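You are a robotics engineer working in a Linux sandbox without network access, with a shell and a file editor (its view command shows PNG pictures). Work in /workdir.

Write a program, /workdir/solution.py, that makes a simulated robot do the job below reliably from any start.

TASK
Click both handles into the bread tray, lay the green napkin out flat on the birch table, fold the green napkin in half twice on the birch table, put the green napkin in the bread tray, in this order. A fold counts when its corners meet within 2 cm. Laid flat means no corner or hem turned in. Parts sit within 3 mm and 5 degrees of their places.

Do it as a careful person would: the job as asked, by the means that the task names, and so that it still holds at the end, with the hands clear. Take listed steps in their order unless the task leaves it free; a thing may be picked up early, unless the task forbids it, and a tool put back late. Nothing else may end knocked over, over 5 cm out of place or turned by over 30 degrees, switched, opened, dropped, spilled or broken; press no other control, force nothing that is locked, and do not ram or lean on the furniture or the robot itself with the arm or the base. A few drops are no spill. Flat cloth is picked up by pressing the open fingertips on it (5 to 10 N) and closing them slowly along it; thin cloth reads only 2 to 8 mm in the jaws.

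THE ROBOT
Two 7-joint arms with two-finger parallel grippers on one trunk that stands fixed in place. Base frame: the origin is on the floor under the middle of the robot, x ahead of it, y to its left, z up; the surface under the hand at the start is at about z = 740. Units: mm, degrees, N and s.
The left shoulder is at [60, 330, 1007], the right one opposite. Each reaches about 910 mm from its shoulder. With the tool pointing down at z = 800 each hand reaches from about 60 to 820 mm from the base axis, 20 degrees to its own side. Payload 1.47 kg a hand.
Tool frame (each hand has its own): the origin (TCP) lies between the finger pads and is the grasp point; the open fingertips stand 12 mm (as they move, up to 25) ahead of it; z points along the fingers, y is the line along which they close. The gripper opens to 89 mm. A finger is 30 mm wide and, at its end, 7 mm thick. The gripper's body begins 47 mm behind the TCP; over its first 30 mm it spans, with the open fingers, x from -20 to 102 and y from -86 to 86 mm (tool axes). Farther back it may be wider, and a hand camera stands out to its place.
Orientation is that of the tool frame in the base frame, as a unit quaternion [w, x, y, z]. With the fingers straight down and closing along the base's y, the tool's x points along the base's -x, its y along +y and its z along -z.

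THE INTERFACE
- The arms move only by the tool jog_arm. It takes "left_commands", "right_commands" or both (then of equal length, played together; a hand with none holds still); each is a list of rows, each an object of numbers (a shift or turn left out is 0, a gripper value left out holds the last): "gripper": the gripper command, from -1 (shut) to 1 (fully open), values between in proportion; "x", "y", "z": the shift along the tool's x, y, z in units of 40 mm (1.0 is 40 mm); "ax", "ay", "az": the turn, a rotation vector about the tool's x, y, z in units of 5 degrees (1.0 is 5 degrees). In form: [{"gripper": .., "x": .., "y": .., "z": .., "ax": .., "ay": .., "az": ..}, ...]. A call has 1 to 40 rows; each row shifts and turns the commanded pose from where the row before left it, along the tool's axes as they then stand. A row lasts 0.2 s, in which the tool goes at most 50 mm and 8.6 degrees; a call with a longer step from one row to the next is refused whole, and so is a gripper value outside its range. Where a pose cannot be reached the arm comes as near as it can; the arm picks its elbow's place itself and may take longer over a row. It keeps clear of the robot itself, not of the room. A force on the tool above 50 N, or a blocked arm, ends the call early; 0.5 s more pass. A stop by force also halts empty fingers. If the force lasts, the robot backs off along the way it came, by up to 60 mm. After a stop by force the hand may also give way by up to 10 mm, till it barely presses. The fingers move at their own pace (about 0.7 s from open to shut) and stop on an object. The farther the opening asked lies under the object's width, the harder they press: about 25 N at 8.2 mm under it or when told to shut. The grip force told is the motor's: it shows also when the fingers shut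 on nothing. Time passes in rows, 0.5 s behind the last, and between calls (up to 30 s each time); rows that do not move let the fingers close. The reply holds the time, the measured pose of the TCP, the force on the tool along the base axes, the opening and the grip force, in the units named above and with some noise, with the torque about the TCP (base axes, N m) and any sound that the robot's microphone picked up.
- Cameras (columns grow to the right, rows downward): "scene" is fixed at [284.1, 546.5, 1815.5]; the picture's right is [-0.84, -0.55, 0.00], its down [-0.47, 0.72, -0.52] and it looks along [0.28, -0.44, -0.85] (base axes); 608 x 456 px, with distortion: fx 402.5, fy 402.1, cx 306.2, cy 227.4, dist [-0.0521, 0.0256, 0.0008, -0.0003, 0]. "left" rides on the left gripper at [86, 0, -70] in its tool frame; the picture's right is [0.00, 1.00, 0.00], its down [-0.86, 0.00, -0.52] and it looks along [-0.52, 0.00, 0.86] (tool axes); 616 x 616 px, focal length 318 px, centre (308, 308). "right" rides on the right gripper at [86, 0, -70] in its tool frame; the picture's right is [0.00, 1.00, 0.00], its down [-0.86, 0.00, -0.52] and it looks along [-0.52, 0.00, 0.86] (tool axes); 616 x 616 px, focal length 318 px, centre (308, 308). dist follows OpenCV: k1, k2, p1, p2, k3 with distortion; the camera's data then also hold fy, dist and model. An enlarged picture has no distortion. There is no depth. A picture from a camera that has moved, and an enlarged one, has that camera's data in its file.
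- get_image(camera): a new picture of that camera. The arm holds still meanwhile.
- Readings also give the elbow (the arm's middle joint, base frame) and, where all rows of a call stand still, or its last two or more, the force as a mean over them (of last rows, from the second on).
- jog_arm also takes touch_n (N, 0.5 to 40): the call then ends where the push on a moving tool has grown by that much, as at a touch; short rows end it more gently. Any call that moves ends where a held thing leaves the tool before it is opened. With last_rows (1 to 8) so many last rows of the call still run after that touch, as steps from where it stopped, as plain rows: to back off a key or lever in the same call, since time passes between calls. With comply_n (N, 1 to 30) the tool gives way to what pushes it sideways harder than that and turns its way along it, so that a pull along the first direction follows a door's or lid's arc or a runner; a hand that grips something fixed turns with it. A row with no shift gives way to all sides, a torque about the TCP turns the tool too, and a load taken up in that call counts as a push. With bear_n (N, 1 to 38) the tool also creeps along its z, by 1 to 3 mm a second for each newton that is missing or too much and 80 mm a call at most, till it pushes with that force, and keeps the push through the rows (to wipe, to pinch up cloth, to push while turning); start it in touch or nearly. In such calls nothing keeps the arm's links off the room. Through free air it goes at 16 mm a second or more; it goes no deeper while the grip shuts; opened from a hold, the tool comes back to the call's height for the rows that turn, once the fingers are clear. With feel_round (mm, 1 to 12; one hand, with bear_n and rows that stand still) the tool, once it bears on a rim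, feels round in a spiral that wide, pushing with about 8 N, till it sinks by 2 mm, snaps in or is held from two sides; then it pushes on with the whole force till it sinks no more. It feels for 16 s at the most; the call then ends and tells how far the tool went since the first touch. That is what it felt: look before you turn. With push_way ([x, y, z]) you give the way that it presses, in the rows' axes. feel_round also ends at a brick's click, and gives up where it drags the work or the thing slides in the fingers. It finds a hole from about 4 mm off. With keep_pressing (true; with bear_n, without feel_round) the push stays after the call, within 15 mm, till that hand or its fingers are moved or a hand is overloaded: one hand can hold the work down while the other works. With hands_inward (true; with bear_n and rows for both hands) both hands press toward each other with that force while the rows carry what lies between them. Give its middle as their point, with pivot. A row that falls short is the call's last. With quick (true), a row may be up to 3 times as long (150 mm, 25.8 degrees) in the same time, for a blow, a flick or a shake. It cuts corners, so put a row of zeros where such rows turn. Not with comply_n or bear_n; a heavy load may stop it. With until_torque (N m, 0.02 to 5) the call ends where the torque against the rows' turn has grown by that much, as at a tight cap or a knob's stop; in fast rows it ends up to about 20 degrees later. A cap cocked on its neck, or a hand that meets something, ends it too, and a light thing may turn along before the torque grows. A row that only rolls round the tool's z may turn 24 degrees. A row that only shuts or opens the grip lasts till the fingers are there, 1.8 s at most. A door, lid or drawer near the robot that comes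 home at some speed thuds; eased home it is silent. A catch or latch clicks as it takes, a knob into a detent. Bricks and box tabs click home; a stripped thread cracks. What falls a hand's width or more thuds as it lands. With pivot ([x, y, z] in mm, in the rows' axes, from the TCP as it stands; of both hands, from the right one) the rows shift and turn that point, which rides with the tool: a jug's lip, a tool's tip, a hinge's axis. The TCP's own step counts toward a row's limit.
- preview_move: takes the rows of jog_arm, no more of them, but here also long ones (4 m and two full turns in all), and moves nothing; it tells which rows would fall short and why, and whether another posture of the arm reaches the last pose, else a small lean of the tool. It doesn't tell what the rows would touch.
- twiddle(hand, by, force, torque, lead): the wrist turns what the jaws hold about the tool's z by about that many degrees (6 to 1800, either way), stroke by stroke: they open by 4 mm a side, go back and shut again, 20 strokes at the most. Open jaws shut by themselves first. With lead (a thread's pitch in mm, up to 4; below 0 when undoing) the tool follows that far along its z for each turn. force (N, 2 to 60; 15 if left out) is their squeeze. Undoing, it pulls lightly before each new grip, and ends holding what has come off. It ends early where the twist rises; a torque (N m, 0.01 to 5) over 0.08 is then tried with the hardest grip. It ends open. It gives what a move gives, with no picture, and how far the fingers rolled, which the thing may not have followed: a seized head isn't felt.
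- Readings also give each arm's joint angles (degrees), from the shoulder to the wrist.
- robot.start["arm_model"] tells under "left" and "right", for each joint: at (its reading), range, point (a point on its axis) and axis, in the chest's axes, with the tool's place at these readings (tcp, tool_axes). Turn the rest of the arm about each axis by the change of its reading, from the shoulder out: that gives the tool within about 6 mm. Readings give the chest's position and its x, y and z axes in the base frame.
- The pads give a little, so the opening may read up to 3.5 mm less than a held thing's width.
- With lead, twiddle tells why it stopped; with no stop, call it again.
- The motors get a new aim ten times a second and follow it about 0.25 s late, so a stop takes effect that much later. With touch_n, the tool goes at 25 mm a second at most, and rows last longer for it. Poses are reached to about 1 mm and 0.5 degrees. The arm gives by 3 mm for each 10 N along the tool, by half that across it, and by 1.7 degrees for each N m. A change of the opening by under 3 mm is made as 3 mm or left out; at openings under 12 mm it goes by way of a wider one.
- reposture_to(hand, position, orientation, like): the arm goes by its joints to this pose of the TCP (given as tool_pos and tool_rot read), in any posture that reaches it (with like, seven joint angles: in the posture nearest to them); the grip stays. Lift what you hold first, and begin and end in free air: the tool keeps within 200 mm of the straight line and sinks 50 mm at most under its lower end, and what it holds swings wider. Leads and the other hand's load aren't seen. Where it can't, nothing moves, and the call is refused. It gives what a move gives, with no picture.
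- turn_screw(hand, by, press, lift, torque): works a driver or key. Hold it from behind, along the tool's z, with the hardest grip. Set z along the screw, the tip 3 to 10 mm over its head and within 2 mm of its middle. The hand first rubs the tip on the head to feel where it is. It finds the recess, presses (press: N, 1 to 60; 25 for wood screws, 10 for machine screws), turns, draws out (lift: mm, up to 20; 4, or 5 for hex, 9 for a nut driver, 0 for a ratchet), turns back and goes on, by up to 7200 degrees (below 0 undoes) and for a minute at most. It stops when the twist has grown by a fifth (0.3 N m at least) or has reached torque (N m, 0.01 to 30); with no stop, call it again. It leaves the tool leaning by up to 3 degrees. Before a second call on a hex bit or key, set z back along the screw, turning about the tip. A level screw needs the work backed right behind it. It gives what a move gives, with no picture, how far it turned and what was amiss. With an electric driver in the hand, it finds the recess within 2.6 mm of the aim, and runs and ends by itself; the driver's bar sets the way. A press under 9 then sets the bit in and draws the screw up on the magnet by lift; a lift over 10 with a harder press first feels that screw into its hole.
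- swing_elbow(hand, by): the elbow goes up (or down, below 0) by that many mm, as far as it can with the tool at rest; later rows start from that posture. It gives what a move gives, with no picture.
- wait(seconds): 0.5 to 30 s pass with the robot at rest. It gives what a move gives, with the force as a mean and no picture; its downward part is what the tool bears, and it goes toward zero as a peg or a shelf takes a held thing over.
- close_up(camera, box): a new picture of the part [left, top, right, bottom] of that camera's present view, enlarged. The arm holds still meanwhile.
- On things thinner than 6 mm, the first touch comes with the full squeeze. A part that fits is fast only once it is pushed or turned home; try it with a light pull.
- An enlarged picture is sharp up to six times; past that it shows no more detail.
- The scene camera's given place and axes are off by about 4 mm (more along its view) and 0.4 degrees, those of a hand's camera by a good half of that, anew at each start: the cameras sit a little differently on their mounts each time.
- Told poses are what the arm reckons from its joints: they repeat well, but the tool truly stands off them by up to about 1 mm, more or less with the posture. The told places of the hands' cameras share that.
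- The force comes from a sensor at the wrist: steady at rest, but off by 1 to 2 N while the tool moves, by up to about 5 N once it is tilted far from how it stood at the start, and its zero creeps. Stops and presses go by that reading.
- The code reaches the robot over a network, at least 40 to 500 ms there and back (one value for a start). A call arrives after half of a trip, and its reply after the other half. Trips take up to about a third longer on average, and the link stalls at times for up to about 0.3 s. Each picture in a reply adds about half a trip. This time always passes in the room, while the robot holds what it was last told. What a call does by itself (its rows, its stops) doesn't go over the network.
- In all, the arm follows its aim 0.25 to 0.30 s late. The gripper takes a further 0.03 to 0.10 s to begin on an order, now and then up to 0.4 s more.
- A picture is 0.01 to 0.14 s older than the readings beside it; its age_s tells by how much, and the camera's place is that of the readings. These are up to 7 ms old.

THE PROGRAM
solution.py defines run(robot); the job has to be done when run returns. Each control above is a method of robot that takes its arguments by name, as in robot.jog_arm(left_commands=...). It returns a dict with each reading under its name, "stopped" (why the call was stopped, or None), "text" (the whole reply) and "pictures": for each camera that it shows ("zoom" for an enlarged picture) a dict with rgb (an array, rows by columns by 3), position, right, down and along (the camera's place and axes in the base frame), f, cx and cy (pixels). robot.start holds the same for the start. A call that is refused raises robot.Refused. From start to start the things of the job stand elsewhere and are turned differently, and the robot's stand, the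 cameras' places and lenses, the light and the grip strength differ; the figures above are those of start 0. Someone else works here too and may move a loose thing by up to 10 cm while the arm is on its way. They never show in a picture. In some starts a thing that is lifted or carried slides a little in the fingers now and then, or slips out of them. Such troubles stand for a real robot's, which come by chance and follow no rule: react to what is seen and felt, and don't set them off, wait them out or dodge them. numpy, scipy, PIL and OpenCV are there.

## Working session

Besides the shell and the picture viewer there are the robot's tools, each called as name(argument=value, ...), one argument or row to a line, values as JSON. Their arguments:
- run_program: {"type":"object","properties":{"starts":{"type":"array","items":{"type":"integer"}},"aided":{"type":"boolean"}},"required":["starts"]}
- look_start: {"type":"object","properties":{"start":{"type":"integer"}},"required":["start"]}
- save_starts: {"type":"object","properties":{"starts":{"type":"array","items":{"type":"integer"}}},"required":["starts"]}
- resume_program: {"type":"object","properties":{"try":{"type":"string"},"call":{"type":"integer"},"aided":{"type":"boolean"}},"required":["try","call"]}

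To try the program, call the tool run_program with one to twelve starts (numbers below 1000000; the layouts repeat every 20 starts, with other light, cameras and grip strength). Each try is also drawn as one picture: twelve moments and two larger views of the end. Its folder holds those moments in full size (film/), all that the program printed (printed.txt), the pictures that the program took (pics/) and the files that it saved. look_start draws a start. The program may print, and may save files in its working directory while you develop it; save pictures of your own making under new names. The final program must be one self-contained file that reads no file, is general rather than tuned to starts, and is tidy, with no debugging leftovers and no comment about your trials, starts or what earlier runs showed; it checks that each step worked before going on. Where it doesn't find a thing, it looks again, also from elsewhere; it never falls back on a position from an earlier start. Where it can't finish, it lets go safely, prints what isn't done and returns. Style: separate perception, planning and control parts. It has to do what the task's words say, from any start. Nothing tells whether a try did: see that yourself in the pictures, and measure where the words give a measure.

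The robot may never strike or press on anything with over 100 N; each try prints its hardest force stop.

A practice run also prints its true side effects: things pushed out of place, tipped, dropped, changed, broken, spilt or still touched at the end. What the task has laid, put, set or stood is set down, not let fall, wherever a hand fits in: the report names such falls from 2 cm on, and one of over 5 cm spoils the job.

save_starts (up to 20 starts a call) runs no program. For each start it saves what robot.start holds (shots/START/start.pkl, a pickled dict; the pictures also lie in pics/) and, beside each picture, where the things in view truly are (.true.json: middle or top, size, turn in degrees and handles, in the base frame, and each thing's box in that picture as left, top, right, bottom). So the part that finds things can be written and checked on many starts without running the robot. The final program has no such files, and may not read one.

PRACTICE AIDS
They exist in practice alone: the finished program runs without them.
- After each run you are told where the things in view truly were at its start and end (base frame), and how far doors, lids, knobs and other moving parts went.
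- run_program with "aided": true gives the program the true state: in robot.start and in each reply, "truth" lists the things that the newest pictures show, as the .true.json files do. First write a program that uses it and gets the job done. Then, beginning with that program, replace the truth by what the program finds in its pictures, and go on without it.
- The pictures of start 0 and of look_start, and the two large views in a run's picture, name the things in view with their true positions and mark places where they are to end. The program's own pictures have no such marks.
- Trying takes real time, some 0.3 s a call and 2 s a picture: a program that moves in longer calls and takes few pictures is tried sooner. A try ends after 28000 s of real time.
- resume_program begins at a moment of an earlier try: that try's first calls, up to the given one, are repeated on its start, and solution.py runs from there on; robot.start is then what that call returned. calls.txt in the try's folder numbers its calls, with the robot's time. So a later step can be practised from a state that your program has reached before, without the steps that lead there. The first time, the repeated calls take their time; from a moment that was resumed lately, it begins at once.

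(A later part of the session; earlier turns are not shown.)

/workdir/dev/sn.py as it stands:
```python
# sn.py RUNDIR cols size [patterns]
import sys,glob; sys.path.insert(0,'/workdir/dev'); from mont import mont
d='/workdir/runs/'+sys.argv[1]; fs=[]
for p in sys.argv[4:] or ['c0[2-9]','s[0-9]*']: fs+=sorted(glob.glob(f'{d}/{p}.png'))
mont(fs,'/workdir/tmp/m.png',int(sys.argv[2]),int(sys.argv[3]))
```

```bash
cd /workdir && ls parts dev && wc -l parts/*.py solution.py && cat parts/50_napkin.py
```

```text
dev:
base.py
brief.py
brief.sh
common.py
e1.py
e10.py
e11.py
e12.py
e13.py
e14.py
e15.py
e16.py
e17.py
e18.py
e19.py
e2.py
e20.py
e21.py
e22.py
e23.py
e24.py
e25.py
e26.py
e27.py
e28.py
e29.py
e3.py
e30.py
e31.py
e32.py
e33.py
e34.py
e35.py
e36.py
e4.py
e5.py
e6.py
e7.py
e8.py
e9.py
ed.py
flaws.py
folds.py
grips.py
h1.py
h2.py
last.py
last.sh
lib.py
mk.sh
mock.py
mock2.py
mont.py
n1.py
old
pics.py
sheet.py
shim.py
shim2.py
shim3.py
show.sh
sn.py
snaps.py
t1.py
t2.py
t3.py
t4.py
t5.py
t6.py
t7.py
t8.py
t9.py
t_col.py
x1.py
zoomc.py

parts:
00_head.py
10_see.py
11_see_parts.py
12_see_cloth.py
20_plan.py
21_plan_cloth.py
30_ctl.py
31_ctl_cloth.py
39_job.py
40_handles.py
50_napkin.py
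   105 parts/00_head.py
   151 parts/10_see.py
   231 parts/11_see_parts.py
    94 parts/12_see_cloth.py
    94 parts/20_plan.py
   265 parts/21_plan_cloth.py
   106 parts/30_ctl.py
    86 parts/31_ctl_cloth.py
     4 parts/39_job.py
   261 parts/40_handles.py
   304 parts/50_napkin.py
  1879 solution.py
  3580 total
ATTEMPTS = 4
NAPKIN_VIEWS = [(520., 270.), (460., 60.), (650., 380.), (380., 400.), (680., 60.), (480., -150.), (450., -400.)]


class NapkinJob:
    """Spreads the napkin out, folds it and lays it in the tray."""

    def __init__(self, arms, tray):
        self.arms, self.tray = arms, tray
        self.hands = ClothHands(arms)
        self.last_seen = np.array(NAPKIN_VIEWS[0])

    def view(self, hand, xy, away, others=None, level=TABLE):
        """The cloth as one hand's camera sees it from over a place, or None."""
        self.arms.move({hand: viewing_pose(hand, xy, away), **(others or {})}, opening={hand: FULL_OPENING})
        mask = cloth_mask(self.arms.picture(hand))
        if mask is None:
            return None
        picture = self.arms.close_up(hand, np.argwhere(mask)[:, ::-1])
        mask = cloth_mask(picture)
        return None if mask is None else Cloth(picture, mask, level + 1)

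    def survey(self, away=540.):
        """The whole napkin, wherever it lies."""
        for xy in [self.last_seen, *NAPKIN_VIEWS]:
            for _ in range(3):
                hand, other = HANDS if xy[1] > -170 else HANDS[::-1]
                cloth = self.view(hand, xy, away, {other: PARK[other]})
                if cloth is None or cloth.area < 4000:
                    break
                if distance(cloth.middle, xy) < 60:
                    self.last_seen = cloth.middle
                    return cloth
                xy = cloth.middle
        raise Trouble("the napkin is nowhere to be seen")

    def flatten(self):
        """Work the napkin till it lies flat and square in its place; gives its outline."""
        ironed, area, idle = False, 0., 0
        for count in range(24):
            cloth = self.survey()
            quad = Quad(cloth)
            slack = min(7.5 + count / 3, 11.)
            if is_in_place(quad, slack):
                if not quad.flawed_corners(slack):
                    return quad
                if quad.creased_corners() and not ironed:
                    self.iron_corners(quad, quad.creased_corners())
                    ironed = True
                    continue
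            idle = 0 if cloth.area > area + .01 * NAPKIN ** 2 else idle + 1
            pair = best_pair(cloth, self.tray, idle) if cloth.area > .55 * NAPKIN ** 2 else None
            if pair:
                self.relay(pair)
            else:
                self.shake_out(cloth)
            ironed, area = False, cloth.area if pair else 0.
        raise Trouble("the napkin does not come to lie flat")

    def iron_corners(self, quad, corners):
        for row in ({"right": 0, "left": 3}, {"right": 1, "left": 2}):
            strokes = {hand: corner_stroke(hand, quad, k) for hand, k in row.items() if k in corners}
            if strokes:
                self.hands.iron(strokes)

    def relay(self, pair):
        """Lift the napkin by two neighbouring corners and lay it down anew."""
        if not self.hands.pinch(pair.pinches):
            self.hands.let_go()
            return
        self.hang(pair.turn, NAPKIN - 2 * INSET)
        self.lay(stops_outward(NAPKIN - FLAP))
        self.hands.lay_flaps(direction(0))

    def spacing(self):
        return distance(self.arms.place("left")[:2], self.arms.place("right")[:2])

    def hang(self, turn, widest):
        """Hold the napkin up between the hands, and pull it taut."""
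        arms = self.arms
        yaws = {hand: nearest_turn(90, np.clip(arms.pose(hand)[3] + turn, 1, 359), 180) for hand in HANDS}
        clear = {hand: leaned_to_reach(hand, arms.shifted(hand, z=70)) for hand in HANDS}
        spacing = np.clip(self.spacing(), 180, widest) - 6
        arms.move(by_hand([clear, abreast(WORK, 1145, spacing, yaws)]), step=40, rest=1)
        if arms.move(abreast(WORK, 1145, widest, yaws), step=5, touch_n=2.):
            arms.move(abreast(WORK, 1145, self.spacing() - 6, yaws))

    def lay(self, stops):
        """Lay the hanging napkin down, once it has stopped swinging at the first stop."""
        arms, spacing = self.arms, self.spacing()
        yaws = {hand: nearest_turn(90, arms.pose(hand)[3], 180) for hand in HANDS}
        legs = [abreast((x, y), z, spacing, yaws, lean) for x, y, z, lean in stops]
        arms.move(legs[0], step=30, rest=3)
        arms.move(by_hand(legs[1:]), step=30)
        self.last_seen = WORK

    def shake_out(self, cloth):
        """Get two neighbouring corners of the crumpled napkin into the hands, and spread it by them."""
        hands = self.hands
        pinch = reachable_pinch("left", outer_corners(cloth), self.tray)
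        if pinch is None or self.tray.depth(cloth.middle) > -40:
            self.fetch_back(cloth)
        elif not hands.pinch({"left": pinch}):
            hands.let_go(["left"])
        elif not self.trail() or not self.take_corner("right", trailing_corners, [430, 110], 480):
            self.set_down("left", np.array([430., 330.]))
        else:
            self.hang(0., 480.)
            self.lay(stops_inward(min(NAPKIN, NAPKIN ** 2 / (self.spacing() + 40)) - 10))
            hands.let_go(["left"])
            if self.take_corner("left", neighbouring_corners, WORK + [20, 40], 520):
                self.hang(0., NAPKIN)
                self.lay(stops_outward(NAPKIN - FLAP))
            hands.let_go()

    def fetch_back(self, cloth):
        """Bring the napkin to the middle of the work place, from the tray or from afar."""
        hand, pinch = middle_pinch(cloth, self.tray)
        if not self.hands.pinch({hand: pinch}):
            self.hands.let_go([hand])
            return
        self.hands.rise([hand], 350)
        self.arms.move({hand: leaned_to_reach(hand, pose(WORK, 1110, pinch.yaw))}, step=36)
        self.set_down(hand, WORK + [0, 80])

    def set_down(self, hand, xy):
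        yaw = self.arms.pose(hand)[3]
        self.arms.move({hand: [leaned_to_reach(hand, pose(xy, z, yaw)) for z in (920, 780)]})
        self.hands.let_go([hand])
        self.last_seen = xy

    def trail(self):
        """Let the napkin hang from the left hand, and draw its lowest corner out along the table."""
        arms = self.arms
        yaw = np.clip(arms.pose("left")[3], 90, 270)
        stops = ((60, 1250), (-125, 1250), (270, 1020), (370, 900), (400, 880))
        legs = [arms.shifted("left", z=80), *(pose([430, y], z, yaw) for y, z in stops)]
        legs = [leaned_to_reach("left", p) for p in legs]
        arms.move({"left": legs[:3]}, rest=3)
        arms.move({"left": legs[3:]}, step=30)
        return self.hands.holds(["left"])

    def take_corner(self, hand, choose, xy, away):
        """Look at the napkin that the other hand holds, and pinch a chosen corner; tells whether it got one."""
        other = HANDS[hand == "left"]
        held = self.arms.place(other)[:2]
        for _ in range(3):
            cloth = self.hands.holds([other]) and self.view(hand, xy, away)
            pinch = cloth and reachable_pinch(hand, choose(cloth, held), self.tray, held)
            if not pinch:
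                break
            if self.hands.pinch({hand: pinch}):
                return True
            self.hands.let_go([hand])
        self.arms.move({hand: PARK[hand]})
        return False

    def fold(self, quad, fold):
        """Make a fold; gives the new outline, or None if the napkin has to be spread out anew."""
        if not self.insist(self.carry_edge, quad, fold):
            return None
        quad = Quad(self.survey(200. + .8 * max(fold.size)))
        return quad if is_well_folded(quad, fold.size) else None

    def insist(self, step, quad, *arguments):
        """Try a step till it works, for as long as the napkin keeps its shape; tells whether it did."""
        size, middle = quad.sides[:2], quad.middle
        for _ in range(4):
            if step(quad, *arguments):
                return True
            quad = Quad(self.survey())
            if not quad.is_rectangle(size, 10.) or quad.bulge > BULGE or distance(quad.middle, middle) > 60:
                break
        return False

    def take_edge(self, quad, fold):
        """Pinch up one edge of the flat or folded napkin at its two corners; gives the pinches, or None."""
        hands, hems = self.hands, fold.hems(quad)
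        tips = {hand: quad.corners[fold.starts[hand]] for hand in HANDS}
        pinches, free = {}, HANDS
        for _ in range(3):
            hands.hover({hand: fold.pinch(quad, hand, tips[hand], 10.) for hand in free}, 45)
            tips.update({hand: corner_near(self.arms.picture(hand), tips[hand], *hems[hand]) for hand in free})
            if any(tip is None for tip in tips.values()):
                hands.rise(free)
                break
            pinches.update({hand: fold.pinch(quad, hand, tips[hand], 7.) for hand in free})
            hands.pinch({hand: pinches[hand] for hand in free}, fold.layered)
            free = [hand for hand in free if not hands.holds([hand], hand in fold.layered)]
            if not free:
                return pinches
            hands.lay_flaps(-hems["left"][1], free)
        if len(free) == 1:
            hands.lay_flaps(-hems["left"][1], [hand for hand in HANDS if hand not in free])
        return None

    def carry_edge(self, quad, fold):
        """Carry one edge over to the opposite one; tells whether it got there."""
        arms = self.arms
        pinches = self.take_edge(quad, fold)
        if pinches is None:
            return False
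        starts = {hand: arms.pose(hand) for hand in HANDS}
        targets = {hand: quad.corners[fold.ends[hand]] for hand in HANDS}
        goals, hem, way = fold_goals(fold, starts, targets, -pinches["left"].out, dict.fromkeys(HANDS, FLAP))

        def carry_to(*shares):
            arms.move({hand: [fold_pose(starts[hand], goals[hand], share) for share in shares] for hand in HANDS},
                      step=28, rest=1)

        carry_to(.1, .2)
        if not self.hands.holds() or any(cloth_left(arms.picture(hand), pinch.anchor, pinch.out, direction(pinch.yaw))
                                         for hand, pinch in pinches.items()):
            carry_to(.1, 0.)
            self.hands.lay_flaps(-way)
            return False
        carry_to(.47, .53, .86)
        for hand, side in zip(HANDS, (1, -1)):
            seen = corner_near(arms.picture(hand), targets[hand], side * hem, -way)
            targets[hand] = targets[hand] if seen is None else seen
        goals, hem, way = fold_goals(fold, starts, targets, way, {hand: self.hands.flap(hand) for hand in HANDS})
        arms.move(goals, step=12, rest=1)
        self.hands.lay_flaps(way)
        self.last_seen = (quad.middle + (targets["left"] + targets["right"]) / 2) / 2
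        return True

    def take_spine(self, quad):
        """Pinch up all four layers at both ends of the last fold; tells whether the hands have them."""
        hands, hems = self.hands, {"left": quad.hems(3), "right": quad.hems(0)[::-1]}
        tips = {"left": quad.corners[3], "right": quad.corners[0]}
        hands.hover({hand: spine_pinch(hand, tips[hand], *hems[hand]) for hand in HANDS}, 50)
        tips = {hand: corner_near(self.arms.picture(hand), tips[hand], *hems[hand]) for hand in HANDS}
        if any(tip is None for tip in tips.values()):
            hands.rise()
            return False
        pinches = {hand: spine_pinch(hand, tips[hand], *hems[hand]) for hand in HANDS}
        if hands.pinch(pinches, ["right"]) and self.arms.gap("right") > 3.3 * LAYER:
            return True
        hands.let_go()
        return False

    def carry(self, end, along, stops, drawn=0.):
        """Lift the napkin clear of the table, and lay it down by these stops."""
        arms = self.arms
        grips = {hand: arms.pose(hand) for hand in HANDS}
        tips = {hand: fingertips(grips[hand])[:2] for hand in HANDS}
        arms.move(curtain(grips, sum(tips.values()) / 2, unit(tips["left"] - tips["right"]),
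                          [(drawn, stops[0][1])]), step=24)
        arms.move(curtain(grips, end, along, stops[:1]), step=30, rest=3)
        arms.move(curtain(grips, end, along, stops[1:]), step=20, rest=1)

    def put_away(self, quad):
        """Carry the folded napkin into the tray; tells whether it lies well there."""
        arms, tray = self.arms, self.tray
        if not self.insist(self.take_spine, quad):
            return False
        self.carry(tray.middle + 70 * left_of(tray.along), tray.along, INTO_TRAY, 90.)
        arms.grip(HANDS, [10, 26])
        arms.move({hand: [backed_off(arms.pose(hand), 40), backed_off(arms.pose(hand), 60) + [0, 0, 120, 0, 0, 0]]
                   for hand in HANDS}, step=25)
        self.last_seen = tray.middle
        cloth = self.view("right", tray.middle, 380., {"left": PARK["left"]}, TRAY_FLOOR + 2)
        return cloth is not None and lies_in_tray(Quad(cloth), tray)


def do_job(arms, open_steps):
    """Work through the steps, striking each off the list while it holds."""
    handles = HandleJob(arms)
    handles.run()
    napkin, napkin_steps = NapkinJob(arms, handles.tray), open_steps[1:]
    for _ in range(ATTEMPTS):
        open_steps[:] = napkin_steps
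        quad = napkin.flatten()
        open_steps.pop(0)
        for fold in FOLDS:
            quad = quad and napkin.fold(quad, fold)
        if quad:
            open_steps.pop(0)
            napkin.tray = handles.tray_now()
            if napkin.put_away(quad):
                open_steps.pop(0)
                return
    raise Trouble("the napkin does not stay folded corner on corner")


def stand_clear(arms):
    """Set down whatever is still held, and take the hands away."""
    holding = [hand for hand in HANDS if .8 < arms.gap(hand) < 14]
    if holding:
        arms.move({hand: pose(arms.pose(hand), TABLE + 32, arms.pose(hand)[3]) for hand in holding}, step=5, touch_n=3)
        arms.grip(holding, [30])
    arms.move({hand: [pose(arms.pose(hand), max(arms.pose(hand)[2], 900), arms.pose(hand)[3], arms.pose(hand)[4:]),
                      PARK[hand]] for hand in HANDS})


def run(robot):
    arms = Arms(robot)
    open_steps = ["click both handles into the tray", "lay the napkin out flat", "fold the napkin in half twice",
                  "put the napkin in the tray"]
    try:
        do_job(arms, open_steps)
    except (Trouble, robot.Refused) as trouble:
        print(f"Not done: {', '.join(open_steps)} ({trouble}).")
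    stand_clear(arms)
```

```bash
cd /workdir && cat parts/31_ctl_cloth.py parts/39_job.py dev/e36.py dev/mk.sh
```

```text
PRESS = 11.             # N on the fingertips in a pinch
JAMMED = 4.8            # a wider gap than this means that a bit of cloth stands crosswise


class ClothHands:
    """Pinches cloth up from a surface and lets it go again."""

    def __init__(self, arms):
        self.arms = arms
        self.jammed = set()     # the hands whose last pinch did not shut at once

    def holds(self, hands=HANDS, tightly=False):
        """Whether the hands have cloth; only jaws that are tightly shut are sure to hold every layer of it."""
        return all(.8 < self.arms.gap(hand) < (JAMMED if tightly else 14) for hand in hands)

    def hover(self, pinches, height):
        routes = {}
        for hand, pinch in pinches.items():
            goal = pinch.pose(pinch.width, height)
            over = pose(goal, max(goal[2], min(self.arms.pose(hand)[2], 900)), goal[3], goal[4:])
            routes[hand] = [leaned_to_reach(hand, over), leaned_to_reach(hand, goal)]
        self.arms.move(routes, opening={hand: pinch.width for hand, pinch in pinches.items()}, rest=1)

    def _slide(self, pinches, openings, **options):
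        """Work the jaws through these openings while the anchored fingertips stay in place."""
        rows = {hand: rows_along([pinch.pose(opening) for opening in openings[hand]], openings[hand][1:])
                for hand, pinch in pinches.items()}
        self.arms.jog({hand: [{}] * (6 if options else 0) + r + [{}] for hand, r in rows.items()}, **options)

    def pinch(self, pinches, layered=()):
        """Press the open fingertips down and close them; tells whether each hand has cloth.

        A hand that has to hold loose layers shuts anew above any bit of cloth that has jammed crosswise."""
        arms = self.arms
        goals = {hand: pinch.pose(pinch.width, 5) for hand, pinch in pinches.items()}
        if any(distance(arms.place(hand), p[:3]) > 90 for hand, p in goals.items()):
            self.hover(pinches, 50)
        arms.move({hand: [p + [0, 0, 20, 0, 0, 0], p] for hand, p in goals.items()}, step=16, rest=1)
        if any(distance(arms.place(hand)[:2], p[:2]) > 6 for hand, p in goals.items()):
            return False
        self._slide(pinches, {hand: np.linspace(pinch.width, 9, 7) for hand, pinch in pinches.items()}, bear_n=PRESS)
        arms.move({hand: arms.shifted(hand, z=.27 * arms.force(hand)[2]) for hand in pinches}, rest=2)
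        arms.grip(pinches, [0])
        self.jammed = self.jammed - set(pinches) | {hand for hand in pinches if arms.gap(hand) > JAMMED}
        self._shut_anew([hand for hand in pinches if hand in layered and hand in self.jammed], 7.)
        for _ in range(2):
            self._shut_anew([hand for hand in pinches if arms.squeeze(hand) < 15], 0.)
        return self.holds(pinches) and self.holds([hand for hand in pinches if hand in layered], tightly=True)

    def _shut_anew(self, hands, higher):
        if hands:
            self.arms.jog({hand: [{"gripper": grip_value(self.arms.gap(hand) + 5)}, {"z": -higher / 40}, {},
                                  {"gripper": -1.}] for hand in hands})

    def flap(self, hand):
        """How much of the edge the hand holds: less if a jammed bit has since slid out."""
        return FLAP - 13. * (hand in self.jammed and self.arms.gap(hand) < JAMMED)

    def let_go(self, hands=HANDS, opening=36):
        self.arms.grip(hands, [opening / 3, opening])
        self.rise(hands)

    def rise(self, hands=HANDS, by=90):
        self.arms.move({hand: leaned_to_reach(hand, self.arms.shifted(hand, z=by)) for hand in hands})

    def iron(self, strokes):
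        """Press the shut fingertips down, and slide one of them outward."""
        arms = self.arms
        if any(distance(arms.place(hand), stroke.pose(3)[:3]) > 130 for hand, stroke in strokes.items()):
            self.hover(strokes, 60)
        arms.move({hand: [stroke.pose(3, height) for height in (40, 24, 7)] for hand, stroke in strokes.items()},
                  step=14, opening=3)
        arms.jog({hand: [{}] * 7 for hand in strokes}, bear_n=5)
        self._slide(strokes, dict.fromkeys(strokes, [3., 9.]))
        self._slide(strokes, {hand: np.linspace(9, stroke.width, 10) for hand, stroke in strokes.items()}, bear_n=6)
        self.rise(strokes)

    def lay_flaps(self, way, hands=HANDS):
        """Let go of upright flaps on the table, and stroke them flat in this direction."""
        arms = self.arms
        feet = {hand: Pinch(arms.place(hand)[:2], way, 30., arms.pose(hand)[3]) for hand in hands}
        self._slide(feet, dict.fromkeys(hands, [3., 12., 21., 30.]))
        arms.move({hand: foot.pose(30, 43) for hand, foot in feet.items()}, step=20)
        self.iron({hand: flap_stroke(foot.anchor, way, foot.yaw) for hand, foot in feet.items()})


# ----------------------------------------------------------------- the job

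PARK = {"right": pose([380, -330], 1020, 190), "left": pose([380, 380], 1020, 170)}



def run(robot):
    global SNAPS
    SNAPS = True
    arms = Arms(robot); tray = Tray(np.array([409., -388.]), direction(85))
    job = NapkinJob(arms, tray); H = job.hands
    job.last_seen = np.array([540., 0.])
    job.put_away(Quad(job.survey(340.)))
#!/bin/bash
# mk.sh FILES... : parts + files + shims (+ $EXTRA)
cd /workdir; cat parts/[0-5]*.py "$@" dev/shim.py dev/shim2.py dev/shim3.py $EXTRA > solution.py; python3 -c "import ast;ast.parse(open('solution.py').read());import solution"; date
```

resume_program(
  try="058_start2",
  call=165,
  aided=true,
)

```text
start 2: the program ran to its end; ended at 400 s after 19 calls; force stops 0; side effects: none; picture: runs/059_start2/film.png
truly, at the start (base frame, mm): bread tray middle [408.0, -388.0, 756.0], turned -95.0 degrees; brass handle middle [631.0, -459.0, 779.0], turned -175.0 degrees; brass handle middle [620.0, -339.0, 779.0], turned -175.0 degrees; green napkin middle [501.0, 321.0, 761.0], its own corners [[408.0, 286.0, 741.0], [465.0, 387.0, 741.0], [472.0, 339.0, 752.0], [552.0, 218.0, 741.0]], 21% lying open; birch table top [646.0, -330.0, 740.0], turned -90.0 degrees; bread tray top [408.0, -388.0, 748.0], turned -95.0 degrees
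truly, at the end (base frame, mm): bread tray middle [409.0, -388.0, 756.0], turned -95.0 degrees; brass handle middle [398.0, -516.0, 785.0], turned -95.0 degrees; brass handle middle [419.0, -260.0, 785.0], turned -94.0 degrees; green napkin middle [557.0, -7.0, 744.0], its own corners [[647.0, -88.0, 742.0], [635.0, -89.0, 756.0], [639.0, -94.0, 741.0], [642.0, -90.0, 741.0]], 25% lying open; birch table top [646.0, -330.0, 740.0], turned -90.0 degrees; bread tray top [409.0, -388.0, 748.0], turned -95.0 degrees; handle block middle [625.0, -399.0, 753.0], turned -85.0 degrees
real 184 s; ! put False t=397 18 [[-12,-1,14],[-8,-6,-1],[-5,-2,-1]]
```

```bash
cd /workdir; grep -v "^    #" runs/059_start2/log.txt | cut -c1-220 | tail -30; python3 dev/sn.py 059_start2 5 380; cat parts/21_plan_cloth.py
```

```text
c01 left area 0.26 true [[638, -86, 741], [626, -92, 757], [629, -94, 741], [632, -90, 741]] 0.26
q  t=366 [[450, -95], [632, -95], [630, 83], [456, 84]] sides [182. 177. 173. 180.] gaps [3. 5. 1. 5.] waves [1. 3. 1. 2.] cr [18. 56. 19. 21.] bulge 21
> put_away
> corner [456.5  84.2] -> [463.   86.1] true [[638, -86, 741], [626, -92, 757], [629, -94, 741], [632, -90, 741]]
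> corner [450.  -95.4] -> [454.9 -99.4] true [[638, -86, 741], [626, -92, 757], [629, -94, 741], [632, -90, 741]]
> pinched False {'l': ([502.0, 68.0], 178, 3.3), 'r': ([495.0, -88.0], 178, 10.7)} jam ['right']
c02 left area 0.24 true [[647, -88, 742], [635, -89, 756], [639, -94, 741], [642, -90, 741]] 0.25
q  t=397 [[463, -92], [642, -91], [636, 85], [473, 84]] sides [179. 177. 164. 176.] gaps [4. 5. 1. 5.] waves [1. 2. 1. 4.] cr [25. 63. 17. 20.] bulge 21
! put False t=397 18 [[-12,-1,14],[-8,-6,-1],[-5,-2,-1]]
WORK = np.array([460., 110.])   # where the middle of the flat napkin belongs
FLAP = 30.                      # how much of an edge is turned up between the pads
CURL = 5.                       # how much shorter that part stays once it is laid down
LAYER = .78                     # thickness of the cloth under a fingertip
FINGER, FINGER_WIDTH = 7., 30.  # thickness and width of a fingertip
INSET = 13.                     # from a side hem to the middle of the fingers
ROLL = 25.                      # how far the left hand leans away to carry the folded napkin
BULGE = .045                    # the strongest crease within a napkin that lies flat


def finger_reach(opening):
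    """How far the fingertips stand ahead of the TCP."""
    return float(np.interp(opening, [5, 20, 40, 60, 75, 89], [24.1, 24.7, 23.6, 20.6, 16.6, 11.8]))


@dataclass
class Pinch:
    """One fingertip stays on the cloth at the anchor while the other slides up to it."""
    anchor: np.ndarray
    out: np.ndarray         # from the anchor toward the sliding finger
    width: float
    near_yaw: float
    step: float = 0.        # how much lower the sliding fingertip stands, beside a stack of layers
    level: float = TABLE
    roll: float = 0.        # how far the hand leans over, its camera upward

    @property
    def yaw(self):
        return nearest_turn(heading(self.out) + 90, self.near_yaw, 180)

    def pose(self, opening, height=2.):
        tilt = math.degrees(self.step / (max(opening, 8.) + FINGER))
        p = pose(self.anchor, self.level + height + FINGER_WIDTH / 2 * math.sin(math.radians(self.roll)), self.yaw,
                 -tilt * self.out - self.roll * direction(self.yaw))
        axes = tool_axes(p)
        p[:3] += axes[:, 1] * np.sign(axes[:2, 1] @ self.out) * opening / 2 - axes[:, 2] * finger_reach(opening)
        return p

    def suits(self, hand, tray):
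        """Whether the hand gets there, clear of the trunk and of the tray."""
        p = self.pose(self.width)
        return (wrist_distance(hand, p) < REACH + 14 and abs(p[3] - easy_yaw(hand, p)) < 160 and p[0] > 215
                and tray.local(p)[0] > TRAY_SIZE[0] / 2 + 55)


def edge_pinch(tip, hem, side, near_yaw, layers=1, margin=10., flap=FLAP):
    """Turns up the cloth's edge beside a corner, from which a hem and a side lead away."""
    inward = left_of(hem) * np.sign(left_of(hem) @ side)
    return Pinch(tip + INSET * hem + flap * inward, -inward, flap + margin, near_yaw, layers * LAYER)


def tip_pinch(tip, inward, near_yaw):
    """Gathers a corner along its middle line."""
    return Pinch(tip + 36 * inward, -inward, 44., near_yaw, LAYER)


def middle_pinch(cloth, tray):
    """A hand, and its pinch amid the cloth, as far from the tray's walls as can be."""
    places = (cloth.outline[::8, None] + np.linspace(.1, 1, 10)[:, None] * (cloth.middle - cloth.outline[::8, None]))
    place = max(places.reshape(-1, 2), key=lambda xy: min(abs(tray.depth(xy)), 90) + min(cloth.depth(xy), 30) * 2)
    hand = "left" if place[1] > 0 else "right"
    level = TRAY_FLOOR if tray.depth(place) > 0 else TABLE
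    return hand, Pinch(place - 28 * direction(0), direction(0), 56., 180., 0., level)


def flap_stroke(foot, way, yaw):
    """Irons an upright flap flat, from behind the place where it stands."""
    return Pinch(foot - 38 * way, way, 70., yaw, -1.)


def corner_stroke(hand, quad, k):
    """Irons a corner outward, from behind whatever lies turned over on it."""
    inward = unit(sum(quad.hems(k)))
    depth = max(55., 2 * quad.gaps[k] + 30)
    return Pinch(quad.corners[k] + depth * inward, -inward, min(85., depth + 3), easy_yaw(hand, quad.corners[k]))


def abreast(middle, z, spacing, yaws, lean=0.):
    """Poses of both hands side by side, leaning forward as given and as their reach asks."""
    return {hand: leaned_to_reach(hand, pose((middle[0], middle[1] + side * spacing / 2), z, yaws[hand], (lean, 0.)))
            for hand, side in zip(HANDS, (1, -1))}


def hanging_level(drop):
    return TABLE + FINGERTIP + drop


def stops_inward(drop):
    """The hands' stops (x, y, z, lean) that lay a cloth of this length down beyond them."""
    x, y, top = *WORK, hanging_level(drop) + 24
    return [(x + 230, y, top, 0), (x + 195, y, top - 45, 0), (x - 75, y, 800, 0), (x - 145, y, 771, 0)]


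def stops_outward(drop):
    """The stops that lay it down before the hands, once the table's near edge has combed out its lower hem."""
    level, (x, y) = hanging_level(drop) - 55, WORK + [NAPKIN / 2 - FLAP, 0]
    return [(178, y, level + 80, -20), (178, y, level, -20), (300, y, level, -7), (370, y, level, 0),
            (x - 50, y, 800, 0), (x, y, 771, 0)]


def by_hand(legs):
    return {hand: [leg[hand] for leg in legs] for hand in HANDS}


@dataclass
class Pair:
    """Two corners at the ends of one hem, one for each hand."""
    pinches: dict
    turn: float             # brings the hem abreast of the robot
    hem: str                # "near", "far" or "side"
    score: float


def pair_on(first, second):
    """The pair on the hem that runs anticlockwise between two corners."""
    along = second.tip - first.tip
    beyond = 1. if along @ direction(65) < 0 else -1.
    ends = [(first.tip, first.ahead, first.back), (second.tip, second.back, second.ahead)]
    ends = dict(zip(HANDS, ends if beyond > 0 else ends[::-1]))
    turn = nearest_turn(90 - heading(-beyond * along), 0)
    pinches = {hand: edge_pinch(*ends[hand], yaw - turn) for hand, yaw in zip(HANDS, (90, 270))}
    hem = "side" if abs(turn) > 45 else "near" if beyond > 0 else "far"
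    bare = min(first.clean, second.clean) + .3 * max(first.clean, second.clean)
    short = np.clip(NAPKIN - 4 - np.linalg.norm(along), 0, 30)
    return Pair(pinches, turn, hem, bare - short / 45 - abs(turn) / 900 + .25 * (hem == "near"))


def best_pair(cloth, tray, idle):
    """The neighbouring corners that look most like bare ones, or None.

    The more layings in a row have been of no help (idle), the fewer hems come into question."""
    pairs = []
    for first in cloth.corners:
        for second in cloth.corners:
            along, run = second.tip - first.tip, (second.index - first.index) % len(cloth.outline)
            if (250 < np.linalg.norm(along) < NAPKIN + 15 and run < NAPKIN + 35
                    and max(angle_between(first.ahead, along), angle_between(second.back, -along)) < 35):
                pairs.append(pair_on(first, second))
    pairs = [pair for pair in pairs if pair.hem in ("far", "near", "side")[idle % 3:]
             and all(pinch.suits(hand, tray) for hand, pinch in pair.pinches.items())]
    return max(pairs, key=lambda pair: pair.score, default=None)


def outer_corners(cloth):
    """The corners of a heap, the barest and farthest out first."""
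    return sorted(cloth.corners, key=lambda corner: -corner.clean - distance(corner.tip, cloth.middle) / 500)


def trailing_corners(cloth, held):
    """The corners that trail to the right of the place where the cloth is held, the farthest first."""
    corners = [corner for corner in cloth.corners if corner.tip[1] < held[1] - 160]
    return sorted(corners, key=lambda corner: -corner.clean - distance(corner.tip, held) / 60)


def neighbouring_corners(cloth, held):
    """The corners that may be one hem away from the place where the cloth is held."""
    corners = [corner for corner in cloth.corners if 240 < distance(corner.tip, held) < NAPKIN + 10]
    return sorted(corners, key=lambda corner: -corner.clean - corner.tip[0] / 150)


def corner_pinch(hand, corner, toward=None):
    """A pinch along the hem that leads toward a place, else along the straighter one."""
    hems = [(corner.ahead, corner.back), (corner.back, corner.ahead)]
    if toward is None and corner.run_back > corner.run_ahead:
        hems.reverse()
    if toward is not None and (corner.back - corner.ahead) @ (toward - corner.tip) > 0:
        hems.reverse()
    if corner.clean < .2:
        return tip_pinch(corner.tip, corner.inward, easy_yaw(hand, corner.tip))
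    return edge_pinch(corner.tip, *hems[0], easy_yaw(hand, corner.tip))


def reachable_pinch(hand, corners, tray, toward=None):
    """A pinch at the first of these corners that the hand gets to, or None."""
    pinches = (corner_pinch(hand, corner, toward) for corner in corners)
    return next((pinch for pinch in pinches if pinch.suits(hand, tray)), None)


@dataclass
class Fold:
    """For each hand, the number of the corner that it takes and of the one that it lays it on."""
    starts: dict
    ends: dict
    layers: int
    layered: tuple          # the hand whose corner consists of loose layers
    left_share: float       # the left hand's share of a difference in the two hems' lengths
    size: tuple             # depth and width of the result

    def hems(self, quad):
        """For each hand, the directions from its corner to the other hand's and to its goal."""
        return {hand: tuple(unit(quad.corners[k] - quad.corners[self.starts[hand]])
                            for k in (self.starts[other], self.ends[hand])) for hand, other in (HANDS, HANDS[::-1])}

    def pinch(self, quad, hand, tip, margin):
        hem, side = self.hems(quad)[hand]
        return edge_pinch(tip, hem, side, nearest_turn(heading(hem), easy_yaw(hand, tip)), self.layers, margin)


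QUARTER = (NAPKIN / 2 + 2, NAPKIN / 2 + 2)
FOLDS = [Fold({"right": 3, "left": 2}, {"right": 0, "left": 1}, 1, (), .5, (NAPKIN + 2, NAPKIN / 2 + 2)),
         Fold({"right": 0, "left": 3}, {"right": 1, "left": 2}, 2, ("right",), 1., QUARTER)]


def fold_goals(fold, starts, targets, way, flaps):
    """The hands' poses that bring the carried edge onto the one between the targets."""
    hem = unit(targets["right"] - targets["left"])
    way = left_of(hem) * np.sign(left_of(hem) @ way)
    spacing = distance(starts["left"][:2], starts["right"][:2]) - 1
    spare = distance(targets["left"], targets["right"]) - 2 * INSET - spacing
    left = targets["left"] + (INSET + fold.left_share * spare) * hem
    return {hand: pose(left + along * hem - (flaps[hand] - CURL) * way, TABLE + FINGERTIP + 7,
                       nearest_turn(heading(hem), starts[hand][3], 180))
            for hand, along in zip(HANDS, (0, spacing))}, hem, way


def fold_pose(start, end, share):
    """The hand's pose at a share of its way over a fold: up at 45 degrees, and down again."""
    rise = min(share, 1 - share) * distance(start[:2], end[:2]) + 8 * math.sin(math.pi * share)
    between = start + share * (end - start)
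    return pose(between, end[2] + rise, between[3])


def spine_pinch(hand, tip, spine, side):
    """Turns up one end of the folded napkin's last fold."""
    pinch = edge_pinch(tip, spine, side, 90., 4, flap=40.)
    return replace(pinch, anchor=pinch.anchor + 4 * spine, roll=ROLL) if hand == "left" else pinch


def fingertips(p):
    return backed_off(p, -FINGERTIP)[:3]


def curtain(grips, end, along, stops):
    """The poses that carry what hangs between two grips sideways to an end, by stops (short of it, height)."""
    line = (fingertips(grips["left"]) - fingertips(grips["right"]))[:2]
    turn = nearest_turn(heading(along) - heading(line), 0)
    routes = {hand: [] for hand in HANDS}
    for hand, side in zip(HANDS, (1, -1)):
        yaw, lean = grips[hand][3] + turn, grips[hand][4] * direction(turn) + grips[hand][5] * direction(turn + 90)
        for short, z in stops:
            xy = end + side * np.linalg.norm(line) / 2 * along - short * left_of(along)
            reaching = leaned_to_reach(hand, pose(xy, z, yaw, lean), FINGERTIP)
            routes[hand].append(backed_off(reaching, FINGERTIP))
    return routes


HALF = NAPKIN / 2 - 30          # how far the folded napkin hangs down
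INTO_TRAY = [(180, RIM + HALF + 70), (180, RIM + HALF + 5), (165, TRAY_FLOOR + HALF), (120, TRAY_FLOOR + HALF - 25),
             (25, RIM + 30), (0, RIM + 4)]


def is_in_place(quad, slack):
    """Whether the whole napkin lies spread where both hands can fold it."""
    skew = nearest_turn(heading(quad.corners[1] - quad.corners[0]), 0)
    return quad.is_rectangle((NAPKIN + 2, NAPKIN + 2), slack) and abs(skew) < 8 and distance(quad.middle, WORK) < 25


def is_well_folded(quad, size):
    return quad.is_rectangle(size, 12.) and quad.gaps.max() < 16 and quad.bulge < BULGE


def lies_in_tray(quad, tray):
    return quad.is_rectangle(QUARTER, 18.) and quad.bulge < 1.5 * BULGE and tray.depth(quad.corners).min() > -5
```

View /workdir/tmp/m.png

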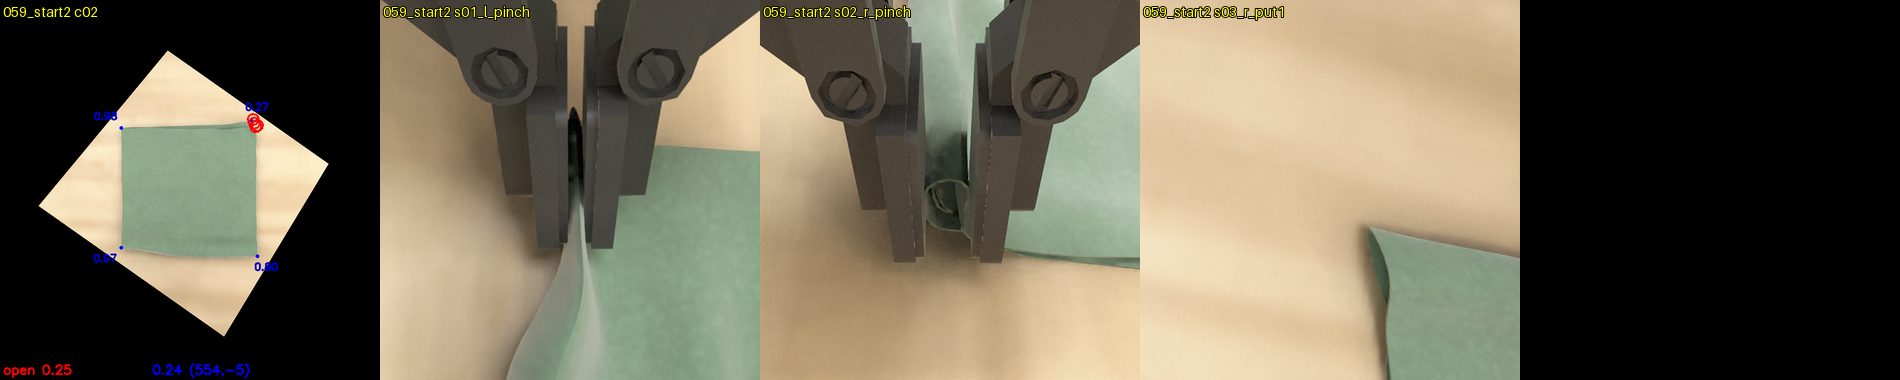

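```bash
cd /workdir && cat runs/059_start2/log.txt | cut -c1-200 | tail -40; ls runs/059_start2 runs/059_start2/pics | head -60
```

```text
    #1 t=366.9 jog_arm  | l [486.2, 37.3, 990.8, 145.7, 12.3, -8.4] F[-0.3, 0.4, -0.3] M[-0.07, -0.06, -0.02] g88.8/0 | r [380.4, -329.5, 1019.6, 190.4, 0.0, -0.2] F[-0.3, -0.2, -0.5] M[0.01, -0.04, 0
c01 left area 0.26 true [[638, -86, 741], [626, -92, 757], [629, -94, 741], [632, -90, 741]] 0.26
q  t=366 [[450, -95], [632, -95], [630, 83], [456, 84]] sides [182. 177. 173. 180.] gaps [3. 5. 1. 5.] waves [1. 3. 1. 2.] cr [18. 56. 19. 21.] bulge 21
> put_away
    #4 t=372.2 jog_arm  | l [469.6, 76.1, 814.5, 87.8, 2.1, -25.0] F[-0.6, 0.8, -0.5] M[-0.14, -0.09, 0.03] g49.6/0 | r [464.9, -82.8, 810.7, 87.6, 2.8, -0.1] F[-0.4, 0.0, -0.5] M[0.01, -0.06, 0.01] g
> corner [456.5  84.2] -> [463.   86.1] true [[638, -86, 741], [626, -92, 757], [629, -94, 741], [632, -90, 741]]
> corner [450.  -95.4] -> [454.9 -99.4] true [[638, -86, 741], [626, -92, 757], [629, -94, 741], [632, -90, 741]]
    #7 t=375.2 jog_arm  | l [477.4, 77.5, 770.4, 87.9, 2.3, -25.4] F[-0.8, 0.8, -0.4] M[-0.14, -0.11, 0.04] g49.6/0 | r [469.3, -87.4, 765.6, 88.1, 3.2, -0.1] F[-0.3, 0.0, -0.5] M[0.0, -0.04, 0.02] g4
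    #8 t=379.1 jog_arm {'bear_n': 11.0} | l [492.7, 73.9, 769.2, 88.2, 10.2, -25.5] F[-6.4, 1.9, 10.9] M[-0.07, 0.13, 0.0] g7.8/2 | r [485.8, -86.9, 766.7, 88.0, 11.3, -0.3] F[-5.0, 0.5, 10.9] M[-0.03
    #9 t=380.6 jog_arm  | l [493.5, 73.9, 769.4, 88.2, 10.3, -25.4] F[-3.6, 0.6, 4.4] M[-0.15, 0.01, 0.01] g7.8/1 | r [485.8, -86.9, 766.8, 88.1, 11.3, -0.3] F[-2.5, 0.9, 4.6] M[-0.01, 0.09, -0.01] g1
    #10 t=381.9 jog_arm  | l [494.6, 74.7, 768.8, 88.1, 10.3, -25.6] F[-2.0, 0.5, 2.6] M[-0.17, -0.06, -0.02] g3.3/19 | r [485.9, -87.1, 766.6, 88.2, 11.2, -0.3] F[-2.6, 0.7, 4.2] M[0.08, 0.05, 0.0] g
    #11 t=389.6 jog_arm  | r [484.9, -88.4, 771.6, 88.0, 11.3, -0.3] F[-0.2, -0.2, -0.8] M[0.06, -0.03, 0.02] g10.7/22
> pinched False {'l': ([502.0, 68.0], 178, 3.3), 'r': ([495.0, -88.0], 178, 10.7)} jam ['right']
    #14 t=392.8 jog_arm  | l [494.3, 73.6, 769.4, 88.1, 10.2, -25.5] F[0.2, 0.7, 2.6] M[-0.13, -0.01, -0.02] g36.6/0 | r [484.9, -88.4, 771.6, 88.0, 11.3, -0.3] F[-0.1, -0.2, -0.8] M[0.02, -0.05, 0.01
    #15 t=394.2 jog_arm  | l [494.1, 74.3, 858.3, 88.2, 10.4, -25.5] F[-0.4, 0.8, -0.6] M[-0.16, -0.08, 0.0] g36.3/0 | r [484.8, -88.1, 860.7, 88.0, 11.4, -0.2] F[0.3, -0.3, -0.5] M[0.04, 0.02, 0.01] 
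    #16 t=397.8 jog_arm  | l [489.8, 30.6, 1190.0, 144.8, 12.3, -8.6] F[-0.4, 0.6, -0.2] M[-0.1, -0.06, -0.02] g88.8/0 | r [380.4, -329.9, 1021.6, 190.1, 0.1, -0.1] F[0.2, -0.1, 0.3] M[0.01, 0.02, 0.0
c02 left area 0.24 true [[647, -88, 742], [635, -89, 756], [639, -94, 741], [642, -90, 741]] 0.25
q  t=397 [[463, -92], [642, -91], [636, 85], [473, 84]] sides [179. 177. 164. 176.] gaps [4. 5. 1. 5.] waves [1. 2. 1. 4.] cr [25. 63. 17. 20.] bulge 21
! put False t=397 18 [[-12,-1,14],[-8,-6,-1],[-5,-2,-1]]
runs/059_start2:
c01.pkl
c01.png
c02.pkl
c02.png
calls.txt
film
film.png
log.txt
pics
printed.txt
s01_l_pinch.png
s02_r_pinch.png
s03_r_put1.png
solution.py

runs/059_start2/pics:
207_left.json
207_left.png
208_zoom.json
208_zoom.png
210_left.json
210_left.png
211_right.json
211_right.png
218_zoom.json
218_zoom.png
219_zoom.json
219_zoom.png
223_left.json
223_left.png
224_zoom.json
224_zoom.png
225_zoom.json
225_zoom.png
```

```bash
cd /workdir && sed -n '/def spine_pinch/,/^def is_in_place/p' dev/old/parts_1140/21_plan_cloth.py | head -70; sed -n '/def take_spine/,/^def do_job/p' dev/old/parts_1140/50_napkin.py; ls runs | sed 's/_start.*//' | uniq -c | tail -22 | tr '\n' ' '; grep -l "! put" runs/*/log.txt | while read f; do echo $f $(grep "! fold2\|! put" $f | cut -c1-70); done | tail -30
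```

```text
      1 038      12 039      12 040       1 041       1 042       1 043       1 044       1 045       1 046       1 047       2 048       1 049      12 050       1 051       1 052       1 053       1 054       1 055       1 056       1 057       1 058       1 059 runs/040_start0/log.txt ! put False t=565 21
runs/040_start1/log.txt ! put False t=577 98
runs/040_start10/log.txt ! put True t=621 30
runs/040_start15/log.txt ! put False t=657 33
runs/040_start17/log.txt ! put True t=544 23
runs/040_start18/log.txt ! put False t=850 67
runs/040_start19/log.txt ! put True t=383 35
runs/040_start6/log.txt ! put False t=534 51
runs/050_start1/log.txt ! put True t=721 29
runs/050_start2/log.txt ! put True t=454 25
runs/050_start3/log.txt ! put True t=507 26
runs/050_start4/log.txt ! put True t=501 18
runs/050_start5/log.txt ! put False t=565 25
runs/050_start9/log.txt ! put True t=523 25
runs/057_start2/log.txt ! fold2 False t=356 72 [[0,-57,-3],[17,-57,3],[49,-4,-3]] ! put False t=394 144 [[-47,-135,14],[-4,-137,1],[2,-66,7]]
runs/058_start2/log.txt ! fold2 True t=365 21 [[-12,-6,16],[-9,-8,0],[-6,-4,0]] ! put False t=407 132 [[-49,-106,10],[-50,-122,2],[-10,-42,-2]]
runs/059_start2/log.txt ! put False t=397 18 [[-12,-1,14],[-8,-6,-1],[-5,-2,-1]]
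```

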